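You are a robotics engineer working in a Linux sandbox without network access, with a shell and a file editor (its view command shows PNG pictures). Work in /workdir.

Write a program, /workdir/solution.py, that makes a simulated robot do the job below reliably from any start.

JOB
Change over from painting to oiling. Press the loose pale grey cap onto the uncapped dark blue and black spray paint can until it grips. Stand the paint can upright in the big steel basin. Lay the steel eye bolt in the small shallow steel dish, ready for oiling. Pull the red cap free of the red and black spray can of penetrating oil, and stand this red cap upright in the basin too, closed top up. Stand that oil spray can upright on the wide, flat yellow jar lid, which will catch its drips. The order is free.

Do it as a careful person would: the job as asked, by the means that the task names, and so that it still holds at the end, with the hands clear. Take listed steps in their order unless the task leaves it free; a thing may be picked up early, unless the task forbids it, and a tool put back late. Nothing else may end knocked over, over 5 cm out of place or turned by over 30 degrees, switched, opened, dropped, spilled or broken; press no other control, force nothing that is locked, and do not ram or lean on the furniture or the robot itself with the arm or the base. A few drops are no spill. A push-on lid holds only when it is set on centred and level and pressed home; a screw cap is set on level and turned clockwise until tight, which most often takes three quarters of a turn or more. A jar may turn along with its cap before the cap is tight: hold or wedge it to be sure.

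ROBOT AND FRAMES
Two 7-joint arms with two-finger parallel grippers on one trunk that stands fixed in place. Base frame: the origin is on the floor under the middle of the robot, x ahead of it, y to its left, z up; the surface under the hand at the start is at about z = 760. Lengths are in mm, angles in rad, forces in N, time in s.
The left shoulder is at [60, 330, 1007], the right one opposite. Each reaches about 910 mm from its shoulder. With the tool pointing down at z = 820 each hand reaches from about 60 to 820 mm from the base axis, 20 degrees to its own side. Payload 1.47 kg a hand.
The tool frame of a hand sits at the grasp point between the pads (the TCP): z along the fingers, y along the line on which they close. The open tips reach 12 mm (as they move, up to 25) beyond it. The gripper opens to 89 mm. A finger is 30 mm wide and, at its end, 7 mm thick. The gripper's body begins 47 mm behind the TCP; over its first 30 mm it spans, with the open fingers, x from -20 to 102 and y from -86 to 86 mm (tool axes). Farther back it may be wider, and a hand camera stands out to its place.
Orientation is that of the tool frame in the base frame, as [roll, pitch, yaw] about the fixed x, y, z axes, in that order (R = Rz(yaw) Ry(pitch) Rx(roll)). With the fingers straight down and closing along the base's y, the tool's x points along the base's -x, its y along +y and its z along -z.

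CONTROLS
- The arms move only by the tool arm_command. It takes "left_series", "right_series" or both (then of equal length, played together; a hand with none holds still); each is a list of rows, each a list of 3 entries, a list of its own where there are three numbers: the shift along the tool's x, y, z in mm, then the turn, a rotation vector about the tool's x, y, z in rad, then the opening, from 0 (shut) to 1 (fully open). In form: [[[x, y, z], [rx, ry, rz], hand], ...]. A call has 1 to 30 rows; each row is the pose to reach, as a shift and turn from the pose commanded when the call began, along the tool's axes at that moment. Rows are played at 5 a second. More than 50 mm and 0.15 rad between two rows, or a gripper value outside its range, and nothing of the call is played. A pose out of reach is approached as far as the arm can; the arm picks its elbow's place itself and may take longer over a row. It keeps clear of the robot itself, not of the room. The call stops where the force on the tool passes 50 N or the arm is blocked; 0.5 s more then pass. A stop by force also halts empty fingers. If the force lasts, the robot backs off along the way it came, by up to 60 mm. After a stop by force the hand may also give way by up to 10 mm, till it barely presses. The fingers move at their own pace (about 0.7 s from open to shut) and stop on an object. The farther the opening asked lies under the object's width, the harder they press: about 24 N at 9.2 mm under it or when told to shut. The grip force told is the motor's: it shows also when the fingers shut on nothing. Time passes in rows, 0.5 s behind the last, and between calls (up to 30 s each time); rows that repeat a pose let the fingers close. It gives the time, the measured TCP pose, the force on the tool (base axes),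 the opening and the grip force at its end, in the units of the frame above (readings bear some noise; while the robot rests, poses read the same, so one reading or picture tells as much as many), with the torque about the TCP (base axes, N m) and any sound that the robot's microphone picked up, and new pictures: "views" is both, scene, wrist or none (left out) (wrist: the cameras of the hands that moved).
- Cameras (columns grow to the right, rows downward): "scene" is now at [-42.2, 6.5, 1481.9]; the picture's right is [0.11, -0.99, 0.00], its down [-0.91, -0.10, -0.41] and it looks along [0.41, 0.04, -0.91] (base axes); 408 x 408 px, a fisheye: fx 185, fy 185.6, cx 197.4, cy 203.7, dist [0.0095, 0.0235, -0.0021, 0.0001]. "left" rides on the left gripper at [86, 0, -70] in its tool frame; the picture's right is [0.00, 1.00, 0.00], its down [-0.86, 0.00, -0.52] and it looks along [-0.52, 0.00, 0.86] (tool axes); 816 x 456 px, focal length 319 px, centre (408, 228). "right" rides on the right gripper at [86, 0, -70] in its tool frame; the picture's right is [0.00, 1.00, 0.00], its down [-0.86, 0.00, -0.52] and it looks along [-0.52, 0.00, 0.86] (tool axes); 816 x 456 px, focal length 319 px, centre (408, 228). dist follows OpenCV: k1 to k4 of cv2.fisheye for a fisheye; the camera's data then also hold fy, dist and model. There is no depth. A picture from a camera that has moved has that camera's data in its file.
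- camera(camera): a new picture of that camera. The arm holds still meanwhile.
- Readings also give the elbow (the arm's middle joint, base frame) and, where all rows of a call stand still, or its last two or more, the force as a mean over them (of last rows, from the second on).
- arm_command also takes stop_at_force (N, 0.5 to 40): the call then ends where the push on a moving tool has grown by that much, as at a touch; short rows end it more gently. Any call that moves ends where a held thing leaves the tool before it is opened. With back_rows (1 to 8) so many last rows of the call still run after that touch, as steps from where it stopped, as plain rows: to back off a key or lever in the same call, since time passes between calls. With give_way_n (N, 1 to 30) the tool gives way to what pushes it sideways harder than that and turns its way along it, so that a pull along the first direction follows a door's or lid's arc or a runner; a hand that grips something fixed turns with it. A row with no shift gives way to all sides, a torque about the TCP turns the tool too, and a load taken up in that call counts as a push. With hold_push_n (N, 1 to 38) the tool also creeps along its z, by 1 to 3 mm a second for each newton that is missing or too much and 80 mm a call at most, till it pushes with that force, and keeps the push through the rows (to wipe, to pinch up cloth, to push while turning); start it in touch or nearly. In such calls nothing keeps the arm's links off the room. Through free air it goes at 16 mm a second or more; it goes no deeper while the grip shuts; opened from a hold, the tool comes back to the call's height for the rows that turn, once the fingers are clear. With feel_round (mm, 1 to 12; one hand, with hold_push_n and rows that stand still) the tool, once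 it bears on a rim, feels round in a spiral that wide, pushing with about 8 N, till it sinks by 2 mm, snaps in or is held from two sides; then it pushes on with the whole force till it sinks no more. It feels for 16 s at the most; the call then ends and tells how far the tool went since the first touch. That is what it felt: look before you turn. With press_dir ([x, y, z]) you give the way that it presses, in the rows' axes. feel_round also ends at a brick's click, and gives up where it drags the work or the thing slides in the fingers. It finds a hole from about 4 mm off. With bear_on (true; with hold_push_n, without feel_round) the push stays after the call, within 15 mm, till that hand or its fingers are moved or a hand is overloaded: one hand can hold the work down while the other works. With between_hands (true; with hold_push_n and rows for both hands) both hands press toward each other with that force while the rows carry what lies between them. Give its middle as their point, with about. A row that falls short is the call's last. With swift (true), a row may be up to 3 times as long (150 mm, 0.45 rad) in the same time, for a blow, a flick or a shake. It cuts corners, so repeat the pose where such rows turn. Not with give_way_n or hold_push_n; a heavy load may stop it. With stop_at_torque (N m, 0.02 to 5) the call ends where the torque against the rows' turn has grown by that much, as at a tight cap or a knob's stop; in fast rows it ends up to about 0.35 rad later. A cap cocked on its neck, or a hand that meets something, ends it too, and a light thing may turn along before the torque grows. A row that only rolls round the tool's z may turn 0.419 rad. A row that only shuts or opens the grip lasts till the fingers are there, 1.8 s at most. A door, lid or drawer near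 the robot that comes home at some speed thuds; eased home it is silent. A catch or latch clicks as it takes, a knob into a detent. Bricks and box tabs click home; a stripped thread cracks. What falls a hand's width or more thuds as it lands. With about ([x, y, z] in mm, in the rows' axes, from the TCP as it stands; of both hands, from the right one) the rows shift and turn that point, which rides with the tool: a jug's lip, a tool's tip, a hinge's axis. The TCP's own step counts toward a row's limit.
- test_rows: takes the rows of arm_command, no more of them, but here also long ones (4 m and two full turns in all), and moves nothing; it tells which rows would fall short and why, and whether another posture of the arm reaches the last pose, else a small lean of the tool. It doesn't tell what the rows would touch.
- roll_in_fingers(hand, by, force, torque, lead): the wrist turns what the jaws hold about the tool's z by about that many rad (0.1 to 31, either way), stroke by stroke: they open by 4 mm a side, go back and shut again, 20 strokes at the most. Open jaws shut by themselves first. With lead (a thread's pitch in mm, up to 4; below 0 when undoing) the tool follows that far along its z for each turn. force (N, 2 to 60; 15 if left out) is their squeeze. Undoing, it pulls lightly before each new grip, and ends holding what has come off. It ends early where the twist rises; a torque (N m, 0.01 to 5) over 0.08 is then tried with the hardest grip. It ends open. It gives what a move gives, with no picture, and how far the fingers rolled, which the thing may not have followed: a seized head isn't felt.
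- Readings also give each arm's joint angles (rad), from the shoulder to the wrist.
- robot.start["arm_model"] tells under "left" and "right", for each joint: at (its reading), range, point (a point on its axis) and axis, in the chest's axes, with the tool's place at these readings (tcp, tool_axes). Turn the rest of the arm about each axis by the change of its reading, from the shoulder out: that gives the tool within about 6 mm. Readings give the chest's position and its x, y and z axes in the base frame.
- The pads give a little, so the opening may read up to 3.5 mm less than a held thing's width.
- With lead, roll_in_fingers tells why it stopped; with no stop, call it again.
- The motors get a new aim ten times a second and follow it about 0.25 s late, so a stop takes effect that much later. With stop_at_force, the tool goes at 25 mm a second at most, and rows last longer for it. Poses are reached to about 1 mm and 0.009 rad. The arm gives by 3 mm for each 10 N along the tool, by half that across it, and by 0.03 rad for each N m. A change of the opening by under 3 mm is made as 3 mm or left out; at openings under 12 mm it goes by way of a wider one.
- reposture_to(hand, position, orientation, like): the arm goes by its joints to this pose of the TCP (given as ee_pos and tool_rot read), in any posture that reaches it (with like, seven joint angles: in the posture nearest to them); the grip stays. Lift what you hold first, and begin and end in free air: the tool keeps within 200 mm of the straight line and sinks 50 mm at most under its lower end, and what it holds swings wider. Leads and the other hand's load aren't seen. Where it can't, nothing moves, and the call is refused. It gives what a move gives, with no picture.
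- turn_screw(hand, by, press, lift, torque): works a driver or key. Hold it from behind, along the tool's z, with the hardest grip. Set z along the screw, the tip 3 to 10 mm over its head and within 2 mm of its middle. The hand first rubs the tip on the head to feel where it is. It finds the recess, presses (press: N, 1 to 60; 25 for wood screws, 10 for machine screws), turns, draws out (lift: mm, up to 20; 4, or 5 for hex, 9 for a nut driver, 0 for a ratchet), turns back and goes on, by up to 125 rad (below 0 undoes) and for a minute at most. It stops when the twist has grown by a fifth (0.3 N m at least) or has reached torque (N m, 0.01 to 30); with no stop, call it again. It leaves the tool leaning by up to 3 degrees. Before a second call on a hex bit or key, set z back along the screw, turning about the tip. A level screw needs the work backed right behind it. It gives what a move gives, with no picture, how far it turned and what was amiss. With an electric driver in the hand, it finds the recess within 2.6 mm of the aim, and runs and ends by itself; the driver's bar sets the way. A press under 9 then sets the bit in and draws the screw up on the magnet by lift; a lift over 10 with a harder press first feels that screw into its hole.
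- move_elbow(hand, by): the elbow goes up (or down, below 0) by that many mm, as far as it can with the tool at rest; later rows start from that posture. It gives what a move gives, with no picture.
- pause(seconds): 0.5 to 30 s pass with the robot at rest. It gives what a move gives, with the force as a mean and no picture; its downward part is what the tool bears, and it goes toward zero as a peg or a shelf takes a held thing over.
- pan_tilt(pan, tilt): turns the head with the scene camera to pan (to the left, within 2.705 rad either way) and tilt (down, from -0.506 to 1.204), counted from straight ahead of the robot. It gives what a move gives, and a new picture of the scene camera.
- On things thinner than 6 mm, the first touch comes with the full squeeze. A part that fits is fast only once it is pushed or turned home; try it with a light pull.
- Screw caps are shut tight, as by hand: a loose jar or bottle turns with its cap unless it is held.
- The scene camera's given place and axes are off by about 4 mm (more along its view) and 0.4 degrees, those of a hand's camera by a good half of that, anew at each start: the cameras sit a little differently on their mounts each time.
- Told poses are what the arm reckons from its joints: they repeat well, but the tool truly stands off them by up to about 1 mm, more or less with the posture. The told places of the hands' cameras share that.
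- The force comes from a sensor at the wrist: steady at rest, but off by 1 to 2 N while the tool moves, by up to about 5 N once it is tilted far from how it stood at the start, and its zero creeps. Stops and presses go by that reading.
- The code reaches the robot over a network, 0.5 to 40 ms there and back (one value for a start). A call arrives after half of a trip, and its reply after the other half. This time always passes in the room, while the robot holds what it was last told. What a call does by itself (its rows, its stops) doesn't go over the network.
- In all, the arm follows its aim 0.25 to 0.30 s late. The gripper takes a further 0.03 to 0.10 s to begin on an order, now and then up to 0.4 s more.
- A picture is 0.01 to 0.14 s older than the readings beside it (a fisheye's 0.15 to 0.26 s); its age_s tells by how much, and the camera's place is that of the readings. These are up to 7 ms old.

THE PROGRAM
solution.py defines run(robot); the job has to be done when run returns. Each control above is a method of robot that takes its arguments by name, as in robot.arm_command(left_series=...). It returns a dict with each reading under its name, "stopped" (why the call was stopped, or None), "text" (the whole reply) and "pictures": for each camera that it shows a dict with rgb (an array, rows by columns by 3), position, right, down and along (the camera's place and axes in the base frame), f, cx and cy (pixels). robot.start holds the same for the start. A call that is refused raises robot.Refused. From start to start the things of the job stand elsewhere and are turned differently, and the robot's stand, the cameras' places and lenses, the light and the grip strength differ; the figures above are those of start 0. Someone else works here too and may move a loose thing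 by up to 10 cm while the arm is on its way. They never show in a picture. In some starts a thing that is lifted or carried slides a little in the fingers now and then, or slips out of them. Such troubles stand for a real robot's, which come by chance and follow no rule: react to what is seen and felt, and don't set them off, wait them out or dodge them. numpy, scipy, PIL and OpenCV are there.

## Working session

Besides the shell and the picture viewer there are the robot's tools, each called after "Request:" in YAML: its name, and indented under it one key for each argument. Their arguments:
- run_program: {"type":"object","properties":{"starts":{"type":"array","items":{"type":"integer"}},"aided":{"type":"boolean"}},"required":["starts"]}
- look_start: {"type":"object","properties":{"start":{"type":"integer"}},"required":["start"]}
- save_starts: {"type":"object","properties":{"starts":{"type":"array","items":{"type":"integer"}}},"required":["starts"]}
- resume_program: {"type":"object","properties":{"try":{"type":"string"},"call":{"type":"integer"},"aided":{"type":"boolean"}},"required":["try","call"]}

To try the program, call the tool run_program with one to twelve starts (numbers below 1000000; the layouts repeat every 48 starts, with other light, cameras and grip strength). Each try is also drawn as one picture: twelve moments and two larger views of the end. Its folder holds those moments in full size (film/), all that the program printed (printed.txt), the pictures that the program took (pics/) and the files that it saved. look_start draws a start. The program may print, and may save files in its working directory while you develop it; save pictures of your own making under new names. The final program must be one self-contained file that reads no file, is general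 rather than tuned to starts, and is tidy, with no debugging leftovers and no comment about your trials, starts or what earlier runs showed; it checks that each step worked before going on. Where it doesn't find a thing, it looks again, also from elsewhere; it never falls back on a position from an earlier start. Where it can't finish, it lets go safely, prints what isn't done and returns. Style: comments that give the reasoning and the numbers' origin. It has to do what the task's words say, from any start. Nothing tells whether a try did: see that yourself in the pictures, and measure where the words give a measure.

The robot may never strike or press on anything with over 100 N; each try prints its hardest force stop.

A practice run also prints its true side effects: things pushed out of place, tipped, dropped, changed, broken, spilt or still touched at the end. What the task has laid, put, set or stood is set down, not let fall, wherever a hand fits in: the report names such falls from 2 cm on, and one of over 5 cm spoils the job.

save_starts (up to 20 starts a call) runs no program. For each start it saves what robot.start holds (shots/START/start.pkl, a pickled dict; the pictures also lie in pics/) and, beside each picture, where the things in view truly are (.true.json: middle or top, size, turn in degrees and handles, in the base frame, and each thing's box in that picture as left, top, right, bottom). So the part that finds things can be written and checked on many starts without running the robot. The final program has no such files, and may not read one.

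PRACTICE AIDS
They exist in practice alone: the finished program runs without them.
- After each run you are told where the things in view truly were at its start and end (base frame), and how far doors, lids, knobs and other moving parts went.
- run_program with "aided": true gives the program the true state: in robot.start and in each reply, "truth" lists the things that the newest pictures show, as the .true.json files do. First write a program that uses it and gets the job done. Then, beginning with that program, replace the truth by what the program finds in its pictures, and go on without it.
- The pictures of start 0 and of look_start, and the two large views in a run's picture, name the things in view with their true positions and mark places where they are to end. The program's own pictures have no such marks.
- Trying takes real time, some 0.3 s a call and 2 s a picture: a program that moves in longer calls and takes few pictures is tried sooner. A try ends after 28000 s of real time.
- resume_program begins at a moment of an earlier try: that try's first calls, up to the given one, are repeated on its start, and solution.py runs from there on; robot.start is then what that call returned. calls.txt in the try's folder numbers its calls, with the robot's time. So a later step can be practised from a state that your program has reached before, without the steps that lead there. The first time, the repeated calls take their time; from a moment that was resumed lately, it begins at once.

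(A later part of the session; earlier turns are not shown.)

```bash
cd /workdir && ls && wc -l src/* dev/* && cat src/1_things.py src/2_arm.py
```

```text
dev
pics
runs
shots
solution.py
src
start0
    158 src/1_things.py
    243 src/2_arm.py
    204 src/4_plan.py
    370 src/5_job.py
     49 dev/base.py
     10 dev/cam.py
     35 dev/fake.py
     37 dev/kin.py
  12120 dev/m1.png
   9694 dev/m2.png
     13 dev/mont.py
      2 dev/pp.sh
     17 dev/t1.py
     16 dev/t2.py
     32 dev/t3.py
     15 dev/tr.py
     69 dev/truth_scene.py
  23084 total
"""Change over from painting to oiling.

The program keeps a model of where the things of the job are, found by fitting
their known shapes to the pictures of the two hand cameras.  A loop picks the
first part of the job that the model shows as not done, plans it against that
model, and looks again before each grasp and after each release.  So a thing
that was moved, or that slipped from the fingers, is simply found and taken anew.

Lengths are in mm and angles in rad, in the base frame unless said otherwise.
"""
import math
from collections import Counter, namedtuple

import cv2
import numpy as np
from scipy.spatial import ConvexHull, cKDTree
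from scipy.spatial.transform import Rotation

BENCH = 760.0  # height of the work surface, from the job's description
UP = np.array([0.0, 0.0, 1.0])
DEG = math.pi / 180


class Trouble(Exception):
    """A step did not go as planned; the job goes on after a fresh look."""


def bearing(vector):
    vector = np.asarray(vector)
    return np.arctan2(vector[..., 1], vector[..., 0])


def level(angle):
    """The level unit vector(s) with this bearing."""
    return np.stack([np.cos(angle), np.sin(angle), np.zeros_like(angle)], -1)


def wrap(angle):
    return (angle + np.pi) % (2 * np.pi) - np.pi


def apart(a, b):
    """Distance as seen from above."""
    return np.linalg.norm((np.asarray(a)[..., :2] - np.asarray(b)[..., :2]), axis=-1)


def unit(vector):
    return vector / (np.linalg.norm(vector, axis=-1, keepdims=True) + 1e-9)


def square_to(axis):
    """Two unit vectors square to each axis and to each other; the first is level."""
    first = unit(np.cross(axis, UP + [1e-5, 0, 0]))
    return first, np.cross(axis, first)


# ---------------------------------------------------------------------------
# The things.  All sizes were measured on the objects themselves.
# ---------------------------------------------------------------------------

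# radius, length: the cylinder that holds the shape.  grip: where along the axis
# the TCP goes.  walls: for a vessel, (inner radius, height) of its stepped inside.
Shape = namedtuple("Shape", "radius length grip walls", defaults=(None, None))
SHAPES = {
    # A bare can is held 39 under its nozzle: the palm, 47 behind the TCP, stays
    # off the nozzle and the pads still reach the cylinder below the dome.
    "paint can": Shape(33, 179, 140),
    "oil can": Shape(33, 162, 123),
    # A cap is held so high that the tips, up to 25 under the TCP, end above its rim.
    "capped paint can": Shape(33, 199, 179),
    "capped oil can": Shape(33, 176, 159),
    "grey cap": Shape(33, 51, 31),
    "red cap": Shape(33, 46, 29),
    # The bolt's foot is the middle of its eye; it is held on the shank beside the eye.
    "eye bolt": Shape(16, 69, 36),
    "yellow lid": Shape(56, 16),
    "basin": Shape(116, 75, walls=((0, 5), (85, 25), (91, 50), (98, 75))),
    "dish": Shape(75, 42, walls=((0, 3), (65, 42))),
}
CAP_OF = {"paint can": "grey cap", "oil can": "red cap"}
BOLT_RADIUS = 4.0  # of the wire of eye and shank


class Thing:
    """A shape somewhere: the middle of its foot and the unit axis from foot to top."""

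    def __init__(self, kind, foot, axis=UP):
        self.kind = kind
        self.shape = SHAPES[kind]
        self.foot = np.array(foot, float)
        self.axis = np.array(axis, float)

    def at(self, height):
        return self.foot + height * self.axis

    @property
    def middle(self):
        return self.at(self.shape.length / 2)

    @property
    def upright(self):
        return self.axis[2] > math.cos(12 * DEG)

    def into_tool(self, pose):
        turn = rotation(pose)
        return Thing(self.kind, (self.foot - pose[:3]) @ turn, self.axis @ turn)

    def out_of_tool(self, pose):
        turn = rotation(pose)
        return Thing(self.kind, pose[:3] + turn @ self.foot, turn @ self.axis)

    def points(self):
        """Points on its surface, close enough together to test for collisions."""
        heights = np.linspace(0, self.shape.length, 2 + int(self.shape.length / 30))
        first, second = square_to(self.axis)
        if self.kind == "eye bolt":
            heights[0] = -self.shape.radius
        radius = BOLT_RADIUS if self.kind == "eye bolt" else self.shape.radius
        angles = np.arange(12)[:, None] * 30 * DEG
        ring = radius * (np.cos(angles) * first + np.sin(angles) * second)
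        return (self.foot + heights[:, None, None] * self.axis + ring).reshape(-1, 3)

    def prisms(self, points):
        """The thing as upright prisms: for each, the points' level distance and its top."""
        radius, length, _, walls = self.shape
        if walls:
            out = apart(points, self.foot)
            return [(np.maximum(inner - out, out - radius), self.foot[2] + top)
                    for inner, top in walls]
        if abs(self.axis[2]) > 0.97:
            return [(apart(points, self.middle) - radius,
                     max(self.foot[2], self.at(length)[2]))]
        way = level(bearing(self.axis))
        offset = points - self.middle
        half = np.ptp(self.points() @ way) / 2 + (radius / 2 if self.kind == "eye bolt" else 0)
        beside = np.maximum(abs(offset @ way) - half, abs(offset @ np.cross(UP, way)) - radius)
        return [(beside, self.points()[:, 2].max())]


def clearance(points, things):
    """The least distance between the points (last axis but one) and any of the things."""
    least = np.full(points.shape[:-1], 1e3)
    for thing in things:
        for beside, top in thing.prisms(points):
            gap = np.hypot(np.maximum(beside, 0), np.maximum(points[..., 2] - top, 0))
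            least = np.minimum(least, gap)
    return least.min(-1)


def lift_needed(points, things, margin):
    """How far the points must rise to pass over the bench and the things by the margin."""
    floor = np.full(points.shape[:-1], BENCH)
    for thing in things:
        for beside, top in thing.prisms(points):
            floor = np.where(beside < margin, np.maximum(floor, top), floor)
    return (floor + margin - points[..., 2]).max(-1)


# ---------------------------------------------------------------------------
# The arms.  A pose is [x, y, z, tilt, lean, heading]: at zero angles the fingers
# point down with the camera on the +x side; heading turns the hand about the
# vertical, lean swings the fingers toward the camera's side, tilt swings them
# sideways.  Without tilt the fingers close along a level line.
# ---------------------------------------------------------------------------

FULL_OPENING = 89.0
FULL_SQUEEZE = 12.0  # asked this far under a thing's width, the grip is at its hardest
TRAVEL_HEIGHT = BENCH + 250  # the tips pass 25 over the tallest thing, the capped paint can


def rotation(pose):
    pose = np.asarray(pose, float)
    angles = np.stack([np.pi + pose[..., 3], -pose[..., 4], pose[..., 5]], -1)
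    turns = Rotation.from_euler("xyz", angles.reshape(-1, 3)).as_matrix()
    return turns.reshape(pose.shape[:-1] + (3, 3))


def placed(points, poses):
    """Points of the tool frame in the base frame, for each pose."""
    poses = np.asarray(poses)
    return poses[..., None, :3] + points @ np.swapaxes(rotation(poses), -1, -2)


def shifted(poses, by):
    poses = np.array(poses, float)
    poses[..., :3] += by
    return poses


def backed(poses, distance):
    """The poses drawn back along the fingers."""
    return shifted(poses, -distance * rotation(poses)[..., 2])


def between(waypoints, step, turn=0.13):
    """Poses along the waypoints, at most a step and a turn apart, without the first."""
    poses = []
    for a, b in zip(waypoints[:-1], waypoints[1:]):
        count = max(np.linalg.norm(b[:3] - a[:3]) / step, abs(b[3:] - a[3:]).sum() / turn)
        poses += list(np.linspace(a, b, math.ceil(count) + 1)[1:])
    return np.array(poses or [waypoints[-1]])


def tip_reach(gap):
    """How far the tips stand beyond the TCP (measured by touching the bench)."""
    return np.interp(gap, [25, 45, 66, 89], [25.0, 23.6, 19.6, 12.3])


def box(xs, ys, zs):
    return np.stack(np.meshgrid(xs, ys, zs), -1).reshape(-1, 3).astype(float)


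def hand_points(gap):
    """The hand's outline in the tool frame, measured with the other hand's camera."""
    tip, half = tip_reach(gap), gap / 2
    knuckle = np.interp(gap, [30, 66, 89], [66, 80, 86]), np.interp(gap, [30, 89], [-48, -70])
    side = np.vstack([
        box([-15, 15], [half, half + 7], [tip]),
        box([-15, 15], [half + 13], [tip - 12, tip - 30, tip - 48]),
        box([0], [knuckle[0]], [knuckle[1]]),
        box([0], [(knuckle[0] + half + 13) / 2], [(knuckle[1] + tip - 48) / 2]),
        box([-25, 25], [17, 52], [-47]),
        box([-36, 36], [20, 48], [-85, -120, -150]),
        box([-58], [18], [-84, -122]),
        box([-33, 33], [22], [-185]),
        box([0], [45], [-185]),
        np.array([[98, 14, -69], [111, 14, -87], [75, 14, -83], [88, 14, -101], [60, 5, -111]]),
    ])
    return np.vstack([side, side * [1, -1, 1]])


class Chain:
    """One arm's kinematics, from the model that the robot gives; works on many poses at once."""

    LIMIT_MARGIN = 0.12  # kept from each joint's stops
    LEAST_BEND = 0.8  # the elbow is straight at 0.4, where the arm no longer follows well

    def __init__(self, start, side):
        model, chest = start["arm_model"][side], np.array(start["chest position"])
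        self.at = np.array(model["at"])
        self.points, self.axes = np.array(model["point"]) + chest, unit(np.array(model["axis"]))
        self.tcp, self.tool = np.array(model["tcp"]) + chest, np.array(model["tool_axes"]).T
        self.low, self.high = np.array(model["range"]).T + [[self.LIMIT_MARGIN], [-self.LIMIT_MARGIN]]
        self.low[3] = self.LEAST_BEND
        self.shoulder = self.points[0]
        self.sense = self.axes[0, 2]  # the two arms count their rolling joints opposite ways

    def forward(self, joints):
        turn, shift = np.tile(np.eye(3), (len(joints), 1, 1)), np.zeros((len(joints), 3))
        points, axes = [], []
        for point, axis, angle in zip(self.points, self.axes, (joints - self.at).T):
            points.append(turn @ point + shift)
            axes.append(turn @ axis)
            turn = turn @ Rotation.from_rotvec(angle[:, None] * axis).as_matrix()
            shift = points[-1] - turn @ point
        return turn @ self.tcp + shift, turn @ self.tool, np.stack(points, 1), np.stack(axes, 1)

    def outward(self, places):
        return bearing(np.asarray(places)[..., :3] - self.shoulder)

    def solve(self, poses, wrist_up=False):
        """Joint angles for the poses, elbow up, and whether each pose is reached.

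        With wrist_up the forearm is rolled so that the wrist rides above a level hand.
        """
        poses = np.atleast_2d(poses)
        outward = self.outward(poses)
        joints = np.tile([0, 0.3, 0, 1.9, 0, 0, 0], (len(poses), 1))
        joints[:, 0] = self.sense * outward
        joints[:, 5] = 0.9 - poses[:, 4] * np.cos(poses[:, 5] - outward)
        joints[:, 6] = self.sense * (outward - poses[:, 5])
        if wrist_up:
            joints[:, [1, 4, 5, 6]] = 0.6, 1.7, 1.3, -2.6
        joints = np.clip(joints, self.low, self.high)
        wanted = rotation(poses)
        for _ in range(30):  # damped least squares; 300 mm count as much as one radian
            tcp, tool, points, axes = self.forward(joints)
            twist = Rotation.from_matrix(wanted @ np.swapaxes(tool, 1, 2)).as_rotvec()
            error = np.hstack([(poses[:, :3] - tcp) / 300, twist])
            reached = np.linalg.norm(error, axis=1) < 0.004
            if reached.all():
                break
            rates = np.concatenate([np.cross(axes, tcp[:, None] - points) / 300, axes], 2)
            normal = np.swapaxes(rates, 1, 2) @ rates + 0.003 * np.eye(6)
            step = (rates @ np.linalg.solve(normal, error[..., None]))[..., 0]
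            step /= np.maximum(1, abs(step).max(1, keepdims=True) / 0.35)
            joints = np.clip(joints + step, self.low, self.high)
        return joints, reached

    def wrist_points(self, joints):
        """The underside of the wrist and the forearm, which are about 50 in radius."""
        points = self.forward(joints)[2]
        elbow, wrist, flange = points[:, 3], points[:, 4], points[:, 6]
        spine = np.stack([wrist + (flange - wrist) / 2, wrist, wrist + (elbow - wrist) / 4], 1)
        skin = 50 * unit(np.vstack([box([-1, 0, 1], [-1, 0, 1], [-1]), box([-1, 1], [-1, 1], [0])]))
        return (spine[:, :, None] + skin).reshape(len(joints), -1, 3)


class Arm:
    """One arm: moves it by absolute poses and keeps track of what it holds."""

    def __init__(self, robot, side, readings):
        self.robot, self.side, self.readings = robot, side, readings
        self.chain = Chain(robot.start, side)
        self.pose = np.zeros(6)  # the commanded pose, from which a call's rows count
        self.pose = self.measured()
        self.opening = FULL_OPENING
        self.load = None  # the held Thing, in the tool frame
        # Parked well to its own side, over the tallest thing, with a view of the bench.
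        self.home = np.array([470, math.copysign(380, self.chain.shoulder[1]), BENCH + 380, 0, 30 * DEG, 0])
        self.parked = False

    def read(self, name):
        return np.array(self.readings[f"{self.side}_{name}"], float)

    @property
    def gap(self):
        return float(self.read("finger_gap"))

    def measured(self):
        roll, pitch, yaw = self.read("tool_rot")
        heading = self.pose[5] + wrap(yaw - self.pose[5])
        return np.r_[self.read("ee_pos"), wrap(roll - np.pi), -pitch, heading]

    def call(self, control, **arguments):
        try:
            reply = getattr(self.robot, control)(**arguments)
        except self.robot.Refused as refusal:
            raise Trouble(f"the {self.side} arm refused {control}: {refusal}") from None
        self.readings.update(reply)
        return reply

    def play(self, poses, **options):
        """Runs through the poses, one a row.  Returns the last reply."""
        heard = ""
        for first in range(0, len(poses), 22):  # 22 rows turn by less than half a turn
            rows = poses[first:first + 22]
            base = rotation(self.pose)
            shifts = (rows[:, :3] - self.pose[:3]) @ base
            turns = Rotation.from_matrix(base.T @ rotation(rows)).as_rotvec()
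            series = [[shift.tolist(), turn.tolist(), self.opening / FULL_OPENING]
                      for shift, turn in zip(shifts, turns)]
            reply = self.call("arm_command", **{f"{self.side}_series": series}, **options)
            self.parked = False
            heard += reply["text"]
            self.pose = self.measured() if reply["stopped"] else rows[-1].copy()
            if self.load and self.gap < self.opening + 3:
                kind, self.load = self.load.kind, None
                raise Dropped(kind, self.pose)
            if reply["stopped"]:
                break
        return Outcome(reply["stopped"], heard)

    def move(self, *waypoints, within=3.0):
        """Moves through free air, more slowly with a load, and checks that it got there."""
        for _ in range(3):
            outcome = self.play(between([self.pose, *waypoints], 18 if self.load else 40))
            if outcome.stopped:
                raise Trouble(f"the {self.side} arm was stopped: {outcome.stopped}")
            miss = self.measured() - self.pose
            if np.linalg.norm(miss[:3]) < within and abs(miss[3:]).max() < 0.025:
                return
            self.pose, waypoints = self.measured(), waypoints[-1:]
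        if np.linalg.norm(miss[:3]) > 4 or abs(miss[3:]).max() > 0.04:
            raise Trouble(f"the {self.side} arm fell short of its aim")

    def feel(self, pose, force, step=2.0):
        """Creeps toward the pose; tells whether a touch of this force ended the way."""
        return bool(self.play(between([self.pose, pose], step), stop_at_force=force).stopped)

    def set_opening(self, opening):
        self.opening = float(np.clip(opening, 0, FULL_OPENING))
        self.play(self.pose[None])

    def reposture(self, pose, wrist_up=False):
        """Goes to a pose in free air by the joints, into a known posture."""
        joints, _ = self.chain.solve(pose, wrist_up)
        reply = self.call("reposture_to", hand=self.side, position=pose[:3].tolist(),
                          orientation=[wrap(np.pi + pose[3]), -pose[4], wrap(pose[5])],
                          like=joints[0].tolist())
        self.pose = pose.copy()
        self.parked = False
        if reply["stopped"] or np.linalg.norm(self.measured()[:3] - pose[:3]) > 5:
            self.pose = self.measured()
            raise Trouble(f"the {self.side} arm did not reach its posture")

    def points(self):
        """The hand and its load, in the tool frame."""
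        hand = hand_points(self.gap)
        return np.vstack([hand, self.load.points()]) if self.load else hand


Outcome = namedtuple("Outcome", "stopped text")


class Dropped(Trouble):
    def __init__(self, kind, pose):
        super().__init__(f"the {kind} slipped from the fingers")
        self.kind, self.pose = kind, pose
```

```bash
cd /workdir && cat src/4_plan.py
```

```text
# ---------------------------------------------------------------------------
# Planning: grasps, places to set down, and ways between them
# ---------------------------------------------------------------------------

HEADINGS = np.arange(-180, 180, 15) * DEG
LEANS = np.array([20, 10, 30, 0, 40, 50, -20]) * DEG  # best first: 20 gives view and reach
STAND_OFF = 85.0  # from this far back the camera has the thing in the middle of its picture
LEAST_ROOM = 5.0  # twice the error of a place seen from close by
GOOD_ROOM = 25.0
CARRY_MARGIN = 16.0  # also covers a load that has slid down a little
ROOM_COST = 0.08  # per mm under GOOD_ROOM, against 1 for each radian of wrist turn

# A place for a load: its foot, the angle of its axis from the vertical, and an extra cost.
Spot = namedtuple("Spot", "foot slope cost", defaults=(0.0, 0.0))


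def grasp_opening(thing):
    """The bolt is taken with narrow jaws, as the tips then no longer advance while shutting."""
    return 26.0 if thing.kind == "eye bolt" else FULL_OPENING


def held_width(thing):
    return 2 * (BOLT_RADIUS if thing.kind == "eye bolt" else thing.shape.radius)


def grasps(thing):
    """Groups of grasp poses, the best group first; in a group the thing sits alike in the hand."""
    place = thing.at(thing.shape.grip)
    if thing.kind != "eye bolt":
        return [np.array([[*place, 0, lean, heading] for heading in HEADINGS]) for lean in LEANS]
    # A small lean or tilt only serves to reach a far bolt; the tips must still get low enough.
    groups = []
    for tilt, lean in np.array([(0, 0), (0, 12), (0, -12), (8, 0), (-8, 0),
                                (8, 12), (-8, 12), (8, -12), (-8, -12)]) * DEG:
        for heading in bearing(thing.axis), bearing(-thing.axis):
            pose = np.array([0, 0, 0, tilt, lean, heading])
            tips = placed(hand_points(grasp_opening(thing)), pose)
            pose[:3] = place - tip_reach(0) * rotation(pose)[:, 2]
            pose[2] = place[2] - BOLT_RADIUS + 1 - tips[:, 2].min()
            groups.append(pose[None])
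    return groups


def unwound(arm, poses):
    """The poses with headings within half a turn of outward, as the wrist can take them."""
    poses = np.array(poses)
    outward = arm.chain.outward(poses)
    poses[..., 5] = outward + wrap(poses[..., 5] - outward)
    return poses


def room(arm, poses, points, things, wrist_up=False):
    """The clearance of hand and wrist at each pose; below zero where it cannot be taken."""
    flat = poses.reshape(-1, 6)
    joints, reached = arm.chain.solve(flat, wrist_up)
    hand, wrist = placed(points, flat), arm.chain.wrist_points(joints)
    reached &= (hand[..., 2].min(1) > BENCH - 3) & (wrist[..., 2].min(1) > BENCH + 30)
    least = np.minimum(clearance(hand, things), clearance(wrist, things))
    return np.where(reached, least, -1).reshape(poses.shape[:-1])


def price(arm, poses, rooms):
    twist = abs(poses[:, 5] - arm.chain.outward(poses))
    cost = twist + ROOM_COST * np.maximum(0, GOOD_ROOM - rooms)
    return np.where(rooms >= LEAST_ROOM, cost, np.inf)


def raised(arm, pose):
    """A pose over this one at which the hand clears everything, drawn in as far as reach needs."""
    hanging = pose[2] - placed(arm.points(), pose)[:, 2].min()
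    high = shifted(pose, UP * max(0, TRAVEL_HEIGHT - 25 + hanging - pose[2]))
    tries = shifted(np.tile(high, (12, 1)), np.arange(12)[:, None] * -20 * level(arm.chain.outward(pose)))
    return tries[np.argmax(arm.chain.solve(tries)[1])]


def grasp_rooms(arm, poses, opening, things):
    """The clearance at the grasps, on the way in along the fingers, and above that."""
    off = backed(poses, STAND_OFF)
    way = np.stack([poses, backed(poses, STAND_OFF / 2), off], 1)
    points = hand_points(opening)
    over = clearance(placed(points, shifted(off, 60 * UP)), things)
    return np.minimum(room(arm, way, points, things).min(1), over)


def best_placement(arm, load, spots, things, near=None):
    """The cheapest pose that sets the load on one of the spots, and its cost."""
    poses, extra = [], []
    headings = HEADINGS if near is None else np.r_[near[5], HEADINGS]
    for spot in spots:
        lean = math.atan2(load.axis[0], -load.axis[2]) - spot.slope
        for heading in headings:
            pose = np.array([0, 0, 0, 0, wrap(lean), heading])
            if load.kind == "eye bolt":
                pose[3:5] = (arm.pose if near is None else near)[3:5]
                held = load.out_of_tool(pose)
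                pose[:3] = spot.foot - held.at((held.shape.length - held.shape.radius) / 2)
            else:
                pose[:3] = spot.foot - load.out_of_tool(pose).foot
            poses.append(pose)
            extra.append(spot.cost)
    poses = unwound(arm, np.reshape(poses, (-1, 6)))
    if not len(poses):
        return None, np.inf
    points = hand_points(grasp_opening(load))
    body = placed(load.points(), poses)
    over = shifted(poses, np.maximum(0, lift_needed(body, things, CARRY_MARGIN))[:, None] * UP)
    way = np.stack([poses, over, backed(poses, STAND_OFF)], 1)
    rooms = room(arm, way, points, things).min(1)
    # What the load stands on is not in its way, so only things reaching above its foot count.
    body[..., 2] = np.maximum(body[..., 2], body[..., 2].min(1, keepdims=True) + 12)
    fits = clearance(body, [thing for thing in things if CAP_OF.get(thing.kind) != load.kind])
    costs = price(arm, poses, np.minimum(rooms, np.where(fits > 8, 1e3, fits))) + extra
    if near is not None:
        costs += 0.6 * abs(poses[:, 5] - near[5]) + apart(poses, near) / 150
    return poses[np.argmin(costs)], costs.min()


Pick = namedtuple("Pick", "cost arm group index")


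def best_pick(arms, thing, spots, things):
    """The best grasp from which the same hand can also set the thing on one of the spots."""
    best = Pick(np.inf, None, None, None)
    for group, candidates in enumerate(grasps(thing)):
        if best.cost < 1 + 0.3 * group:
            break
        for arm in arms:
            poses = unwound(arm, candidates)
            costs = price(arm, poses, grasp_rooms(arm, poses, grasp_opening(thing), things))
            index = np.argmin(costs)
            cost = costs[index] + 0.3 * group + apart(thing.foot, arm.chain.shoulder) / 1000
            if cost < best.cost:
                load = thing.into_tool(poses[index])
                cost += best_placement(arm, load, spots, things, poses[index])[1]
                best = min(best, Pick(cost, arm, group, index), key=lambda pick: pick.cost)
    return best if best.arm else None


def carry_path(arm, end, things):
    """A way for the load to the end's place that stays as low as it can.

    A low load does little harm should it slip, so a way round a tall thing is
    preferred to one over it.  The way ends above the end, or at it if that is high enough.
    """
    start, points = arm.pose, arm.points()
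    aside = np.cross(UP, level(bearing(end[:3] - start[:3])))
    vias = [start + (end - start) / 2]
    if apart(start, end) > 60:
        vias += [shifted(start + (end - start) * part, aside * swerve)
                 for swerve in (70, -70, 140, -140, 220, -220) for part in (0.25, 0.5, 0.75)]
    ways = []
    for via in vias:
        poses = np.vstack([start, between([start, via, end], 15)])
        along = np.r_[0, np.cumsum(apart(poses[1:], poses[:-1]))]
        cloud = placed(points, poses)
        floor = poses[:, 2] + lift_needed(cloud, [], CARRY_MARGIN)
        need = poses[:, 2] + lift_needed(cloud, things, CARRY_MARGIN)
        need[-1] = max(need[-1], end[2])
        # Rise in good time: flat for a step either side of an obstacle, then down at two in one.
        fall = 2 * np.maximum(0, abs(along[:, None] - along) - 16)
        poses[:, 2] = (need - fall).max(1)
        ways.append((along[-1] + np.trapezoid(poses[:, 2] - floor, along) / 25, poses))
    for _, poses in sorted(ways, key=lambda way: way[0]):
        if arm.chain.solve(poses)[1].all() and poses[:, 0].min() > min(start[0], end[0]) - 50:
            return poses
    raise Trouble(f"no way to carry the {arm.load.kind}")


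SideHold = namedtuple("SideHold", "cost hold pull")
HOLD_HEIGHT = 85.0  # the pads lie on the can's body, well under the other hand's tips
HOLD_LEAN = 78 * DEG  # any steeper and the holding hand's camera would hang over the cap
PULL = 50.0  # the cap's rim, 130 up the can, must rise over the nozzle at 162


def hold_pose(can, heading):
    """The TCP stops 4 short of the axis, which keeps the palm well off the can."""
    return backed([*can.at(HOLD_HEIGHT), 0, HOLD_LEAN, heading], 4)


def plan_uncapping(left, right, can, things):
    """Poses at which the left hand holds the can from the side and the right pulls its cap."""
    holds = np.array([hold_pose(can, heading) for heading in np.arange(-105, -44, 10) * DEG])
    off = backed(holds, STAND_OFF + 25)
    high = off.copy()
    high[:, 2] = left.home[2]
    way = np.stack([holds, off, (off + high) / 2, high], 1)
    hold_rooms = room(left, way, hand_points(FULL_OPENING), things, wrist_up=True).min(1)
    best = SideHold(np.inf, None, None)
    for hold, hold_room in zip(holds, hold_rooms):
        if hold_room < GOOD_ROOM:
            continue
        # Facing the holding hand, the pulling hand has its fingers to either side of it.
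        pulls = unwound(right, [[*can.at(can.shape.grip), 0, lean * DEG, hold[5] + np.pi + turn * DEG]
                                for lean in (10, 20, 30) for turn in (-40, -20, 0)])
        holder = cKDTree(placed(hand_points(FULL_OPENING), hold))
        rooms = np.minimum(grasp_rooms(right, pulls, FULL_OPENING, things),
                           room(right, shifted(pulls, PULL * UP), hand_points(FULL_OPENING), things))
        hands_apart = holder.query(placed(hand_points(FULL_OPENING), pulls))[0].min(1)
        costs = price(right, pulls, np.where(hands_apart > GOOD_ROOM, rooms, -1))
        costs += abs(hold[5] + 75 * DEG) + abs(wrap(pulls[:, 5] - hold[5] - np.pi)) * 1.5
        best = min(best, SideHold(costs.min(), hold, pulls[np.argmin(costs)]), key=lambda plan: plan.cost)
    return best if best.hold is not None else None
```

```bash
cd /workdir && cat src/5_job.py
```

```text
# ---------------------------------------------------------------------------
# The job
# ---------------------------------------------------------------------------

SEAT = 147.5  # height of the grey cap's rim on the paint can
BASIN_SPREAD = 42.0  # cap and can stand this far off the middle: 18 apart, 10 from the wall
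TRIES = 5  # failures of one part of the job before it is given up


class Changed(Trouble):
    """Something is not where the plan had it; this is no failure, the plan is made anew."""


class Job:
    def __init__(self, robot):
        readings = dict(robot.start)
        self.left, self.right = self.arms = [Arm(robot, side, readings) for side in ("left", "right")]
        self.scene = Scene(robot, self.arms)
        self.things = self.scene.things
        self.cap_grips = False

    # -- moving about and looking ------------------------------------------

    def others(self, *names):
        return [thing for name, thing in self.things.items() if name not in names]

    def travel(self, arm, pose):
        """Takes an empty hand up over everything, across, and down to the pose."""
        self.park(self.right if arm is self.left else self.left)
        arm.move(raised(arm, arm.pose), raised(arm, pose), pose)

    def park(self, arm):
        if not arm.parked:
            arm.opening = FULL_OPENING
            high = raised(arm, arm.pose)
            arm.move(high, raised(arm, np.r_[high[:2], arm.home[2:5], high[5]]))
            arm.reposture(arm.home)
            arm.parked = True

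    def look(self, arm, need=()):
        """Takes a picture; the plan is void if a thing has moved or a needed one is not seen."""
        before = dict(self.things)
        seen = self.scene.look(arm)
        for name in need:
            if name not in seen:
                self.scene.forget(name)
                raise Trouble(f"the {name} is not where it was")
        for name, old in before.items():
            new = self.things.get(name)
            if new is None or new.kind != old.kind or np.linalg.norm(new.middle - old.middle) > 20:
                raise Changed(f"the {name} has moved")

    def survey(self):
        for arm in self.arms:
            self.park(arm)
        for arm in self.arms:
            self.scene.look(arm)
        self.search()

    def search(self):
        for side, x, y, lean in ((0, 620, 150, 40), (1, 620, -150, 40), (0, 400, 100, 15), (1, 400, -100, 15)):
            if not self.scene.missing():
                return
            arm = self.arms[side]
            self.travel(arm, np.array([x, y, BENCH + 340, 0, lean * DEG, 0]))
            self.scene.look(arm)

    # -- taking, carrying and setting down ---------------------------------

    def free_spots(self, name):
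        """Bare places for a thing.  Between the job's things there is sure to be bench."""
        hull = ConvexHull(self.scene.ground).equations
        grid = box(np.arange(250, 800, 30), np.arange(-300, 400, 30), [BENCH])
        grid = grid[(grid[:, :2] @ hull[:, :2].T + hull[:, 2]).max(1) < -45]
        space = clearance(grid[:, None], self.others(name)) - SHAPES[name].radius
        costs = apart(grid, [540, 30]) / 100 + ROOM_COST * np.maximum(0, 50 - space)
        return [Spot(grid[i], 0, costs[i]) for i in np.argsort(costs) if space[i] > GOOD_ROOM]

    def approach(self, arm, name, grasp_for):
        """Brings the open hand round the thing, correcting the grasp by a look from close by."""
        arm.opening = FULL_OPENING
        off = backed(grasp_for(self.things[name]), STAND_OFF)
        high = raised(arm, off)
        if high[2] - off[2] > 50:  # see that nothing has come into the way before going down
            self.travel(arm, high)
            self.look(arm)
            arm.move(off)
        else:
            self.travel(arm, off)
        self.look(arm, need=[name])
        thing = self.things[name]
        grasp = grasp_for(thing)
        if grasp_rooms(arm, grasp[None], grasp_opening(thing), self.others(name))[0] < LEAST_ROOM / 2:
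            raise Trouble(f"there is no room for the hand at the {name}")
        arm.opening = grasp_opening(thing)
        if name == "eye bolt":  # the bench itself gives the height
            arm.move(backed(grasp, 40), shifted(grasp, 8 * UP), within=1.2)
            if not arm.feel(shifted(grasp, -5 * UP), 2.5, 1.5) or arm.pose[2] > grasp[2] + 2.5:
                arm.move(backed(grasp, STAND_OFF))
                raise Trouble("the fingers did not get down beside the bolt")
            arm.move(shifted(arm.pose, 1.0 * UP))
        else:
            arm.move(backed(grasp, STAND_OFF - 25), grasp)

    def close_on(self, arm, name):
        width = held_width(self.things[name])
        arm.set_opening(width - FULL_SQUEEZE)
        if not width - 4.5 < arm.gap < width + 3:
            self.release(arm, self.things[name])
            self.scene.forget(name)
            raise Trouble(f"the fingers missed the {name}")

    def take(self, name, goal):
        """Picks the thing up with a grasp that also suits the goal.  Returns the arm."""
        pick = best_pick(self.arms, self.things[name], goal(), self.others(name))
        if pick is None:
            raise OutOfReach(f"no hand can take the {name} to its place")
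        arm = pick.arm
        self.approach(arm, name, lambda thing: unwound(arm, grasps(thing)[pick.group][pick.index]))
        empty = arm.read("contact_force")[2]
        self.close_on(arm, name)
        arm.load = self.scene.lift(name, arm)
        arm.move(shifted(arm.pose, CARRY_MARGIN * UP))
        # A can weighs 3 to 4 N and a cap next to nothing: this shows whether the cap holds.
        if arm.load.kind.startswith("capped") and empty - arm.read("contact_force")[2] < 1.4:
            self.cap_grips &= name != "paint can"
            self.scene.part(name, arm)
            raise Trouble(f"the {CAP_OF[name]} came off by itself")
        return arm

    def bring(self, arm, goal, target=None, short=0.0):
        """Carries the load to just over its goal, looking on the way.  Returns the final pose.

        With short, the hand stops that far before the goal, where its load does not hide it.
        """
        for _ in range(12):
            end, cost = best_placement(arm, arm.load, goal(), self.others(), arm.pose)
            if not np.isfinite(cost):
                raise OutOfReach(f"there is no place for the {arm.load.kind}")
            stop = shifted(end, -short * level(end[5]))
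            stop[2] += max(0, lift_needed(placed(arm.points(), end), self.others(), CARRY_MARGIN))
            if apart(arm.pose, stop) < 15 and abs(arm.pose[3:] - stop[3:]).max() < 0.15 \
                    and (target is None or target in self.scene.seen):
                return end
            path = carry_path(arm, stop, self.others())
            leg = np.cumsum(apart(path[1:], path[:-1])) < 200  # look again after this much way
            arm.move(*path[np.r_[True, leg]])
            self.scene.look(arm)
            if target and target not in self.things:
                raise Trouble(f"the {target} is not where it was")
        raise Trouble(f"the place for the {arm.load.kind} could not be made out")

    def lower(self, arm, end, force=2.0):
        """Goes over the end pose and down until the load touches.  Returns how far above it that was."""
        over = np.r_[end[:2], arm.pose[2], end[3:]]
        arm.move(over, within=1.0)
        arm.feel(shifted(end, min(CARRY_MARGIN, over[2] - end[2]) * UP), 2 * force, 5.0) \
            or arm.feel(shifted(end, -15 * UP), force)
        return arm.pose[2] - end[2]

    def release(self, arm, thing):
        arm.load = None
        arm.set_opening(grasp_opening(thing))
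        arm.move(backed(arm.pose, STAND_OFF))

    def set_down(self, arm, end):
        above = self.lower(arm, end)
        if not -14 < above < 22:
            arm.move(shifted(arm.pose, CARRY_MARGIN * UP))
            raise Trouble(f"the {arm.load.kind} did not come to rest at the height it should")
        thing = arm.load.out_of_tool(np.r_[arm.pose[:2], end[2], arm.pose[3:]])
        name = self.scene.put(thing)
        self.release(arm, thing)
        self.look(arm, need=[name])

    def transfer(self, name, goal, target=None):
        arm = self.take(name, goal)
        self.set_down(arm, self.bring(arm, goal, target))

    def bring_nearer(self, name):
        """Moves a thing to the middle of the bench, where both hands can get at it."""
        spots = [spot for spot in self.free_spots(name) if apart(spot.foot, self.things[name].foot) > 50]
        self.transfer(name, lambda: spots[:8])

    # -- the parts of the job ----------------------------------------------

    def basin_spots(self, name):
        basin = self.things["basin"]
        floor = basin.at(basin.shape.walls[0][1])
        feet = floor + BASIN_SPREAD * level(np.arange(12) * 30 * DEG)
        if name == "paint can" and self.in_basin("red cap"):
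            return [Spot(floor + BASIN_SPREAD * level(bearing(floor - self.things["red cap"].foot)))]
        # The cap takes the side away from the paint can, which then has the shorter way in.
        rival = self.things.get("paint can" if name == "red cap" else "red cap", basin)
        return [Spot(foot, 0, -apart(foot, rival.foot) / 40) for foot in feet]

    def uncap_oil_can(self):
        can = self.things["oil can"]
        plan = plan_uncapping(self.left, self.right, can, self.others("oil can"))
        if plan is None:
            return self.make_room_for_uncapping()
        left, right = self.arms
        heading = plan.hold[5]
        off = backed(plan.hold, STAND_OFF + 25)
        high = np.r_[off[:2], left.home[2], off[3:]]
        self.park(right)
        self.park(left)
        left.reposture(high, wrist_up=True)
        try:
            self.look(left)
            left.move(off)
            self.look(left, need=["oil can"])
            hold = hold_pose(self.things["oil can"], heading)
            left.move(backed(hold, 70), hold)
            left.set_opening(held_width(can) - FULL_SQUEEZE)
            if left.gap < held_width(can) - 4.5:
                raise Trouble("the fingers missed the oil can")
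            self.pull_cap(plan.pull)
        finally:
            if abs(left.pose[2] - off[2]) < 40:
                left.set_opening(FULL_OPENING)
            left.move(np.r_[off[:2], max(off[2], left.pose[2]), off[3:]], high)
            left.reposture(left.home)
            left.parked = True
        self.set_down(right, self.bring(right, lambda: self.basin_spots("red cap"), "basin"))

    def pull_cap(self, pull):
        left, right = self.arms
        off = backed(pull, STAND_OFF)
        right.move(raised(right, off), off)
        try:
            self.look(right)
            can = self.things["oil can"]
            pull[:3] = can.at(can.shape.grip)
            # The holding fingers have centred the can between them.
            across = rotation(left.pose)[:, 1]
            pull[:3] += across * (across @ (left.measured()[:3] - pull[:3]))
            right.move(backed(pull, STAND_OFF - 25), pull, within=1.2)
            right.set_opening(held_width(can) - FULL_SQUEEZE)
            outcome = right.play(between([pull, shifted(pull, 14 * UP)], 2.0))
            strain = abs(right.read("contact_force")[2])
            if outcome.stopped or strain > 5 or right.gap < held_width(can) - 4.5:
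                raise Trouble("the red cap did not come free")
        except Trouble:
            right.set_opening(FULL_OPENING)
            right.move(off)
            raise
        right.load = self.scene.lift("oil can", right, pull)
        self.scene.part("oil can", right)
        right.move(shifted(pull, PULL * UP))

    def make_room_for_uncapping(self):
        for spot in self.free_spots("oil can")[:25]:
            moved = Thing("capped oil can", spot.foot)
            if plan_uncapping(self.left, self.right, moved, self.others("oil can")) \
                    and apart(spot.foot, self.things["oil can"].foot) > 20:
                return self.transfer("oil can", lambda: [spot])
        raise Trouble("there is no room to hold the oil can from the side")

    def cap_paint_can(self):
        def seat():
            return [Spot(self.things["paint can"].at(SEAT))]

        try:
            arm = self.take("grey cap", seat)
        except OutOfReach:
            return self.bring_nearer("paint can")
        end = self.bring(arm, seat, "paint can", short=70)
        above = self.lower(arm, end)
        if above < -6:
            arm.move(shifted(end, 50 * UP))
            self.scene.forget("paint can")
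            raise Trouble("the cap did not meet the paint can")
        touch = arm.pose
        for depth in np.arange(3, 14, 1.0):
            outcome = arm.play(shifted(touch, -depth * UP)[None])
            print("   press", depth, above, arm.read("contact_force"), arm.measured()[:3] - touch[:3], "snap" in outcome.text)
            if "snap" in outcome.text or outcome.stopped or arm.read("contact_force")[2] > 24:
                break
        self.cap_grips = "snap" in outcome.text
        arm.play(np.r_[touch[:2], arm.measured()[2], touch[3:]][None])
        self.things["paint can"] = Thing("capped paint can", self.things["paint can"].foot)
        self.release(arm, arm.load)
        self.look(arm, need=["paint can"])

    def stand_in_basin(self, name):
        try:
            self.transfer(name, lambda: self.basin_spots(name), "basin")
        except OutOfReach:
            if any(arm.load for arm in self.arms):
                raise
            self.bring_nearer(name)

    def stand_on_lid(self):
        lid = lambda: [Spot(self.things["yellow lid"].at(SHAPES["yellow lid"].length))]
        self.transfer("oil can", lid, "yellow lid")

    def lay_in_dish(self):
        floor = lambda: [Spot(self.things["dish"].at(SHAPES["dish"].walls[0][1] + BOLT_RADIUS))]
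        self.transfer("eye bolt", floor, "dish")

    # -- what is done ------------------------------------------------------

    def within(self, name, vessel, distance):
        thing, vessel = self.things.get(name), self.things.get(vessel)
        return bool(thing and vessel) and apart(thing.middle, vessel.foot) < distance

    def in_basin(self, name):
        return self.within(name, "basin", 54) and self.things[name].upright

    def kind(self, name):
        return self.things[name].kind if name in self.things else None

    def parts(self):
        """The parts of the job in the order they are done: (words, done, things needed, action)."""
        return [
            ("pull the red cap off the oil can", "red cap" in self.things,
             ["oil can", "basin"], self.uncap_oil_can),
            ("stand the red cap in the basin", self.in_basin("red cap"),
             ["red cap", "basin"], lambda: self.stand_in_basin("red cap")),
            ("stand the oil can on the yellow lid",
             self.kind("oil can") == "oil can" and self.within("oil can", "yellow lid", 18),
             ["oil can", "red cap", "yellow lid"], self.stand_on_lid),
            ("press the grey cap onto the paint can", self.kind("paint can") == "capped paint can",
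             ["grey cap", "paint can"], self.cap_paint_can),
            ("stand the paint can in the basin", self.in_basin("paint can"),
             ["paint can", "basin"], lambda: self.stand_in_basin("paint can")),
            ("lay the eye bolt in the dish", self.within("eye bolt", "dish", 45),
             ["eye bolt", "dish"], self.lay_in_dish),
        ]

    def recover(self, trouble):
        """Leaves both hands empty and clear."""
        for arm in self.arms:
            if isinstance(trouble, Dropped) and arm.opening < FULL_OPENING and not arm.load:
                arm.set_opening(FULL_OPENING)
                arm.call("pause", seconds=2)
            if arm.load:
                spots = self.free_spots(arm.load.kind)[:10]
                self.set_down(arm, self.bring(arm, lambda: spots))

    def work(self):
        failures = Counter()
        self.survey()
        for _ in range(40):
            if self.scene.missing():
                self.survey()
            todo = [(words, action) for words, done, needed, action in self.parts()
                    if not done and failures[words] < TRIES and all(name in self.things for name in needed)]
            if not todo:
                break
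            words, action = todo[0]
            print(f"Next: {words}")
            try:
                action()
            except Trouble as trouble:
                print(f"  {trouble}")
                failures[words] += not isinstance(trouble, Changed)
                self.recover(trouble)
        self.survey()
        return [words for words, done, _, _ in self.parts() if not done]


class OutOfReach(Trouble):
    """No grasp or place was found."""


def run(robot):
    undone = Job(robot).work()
    print("Not done: " + "; ".join(undone) if undone else "The job is done.")
```

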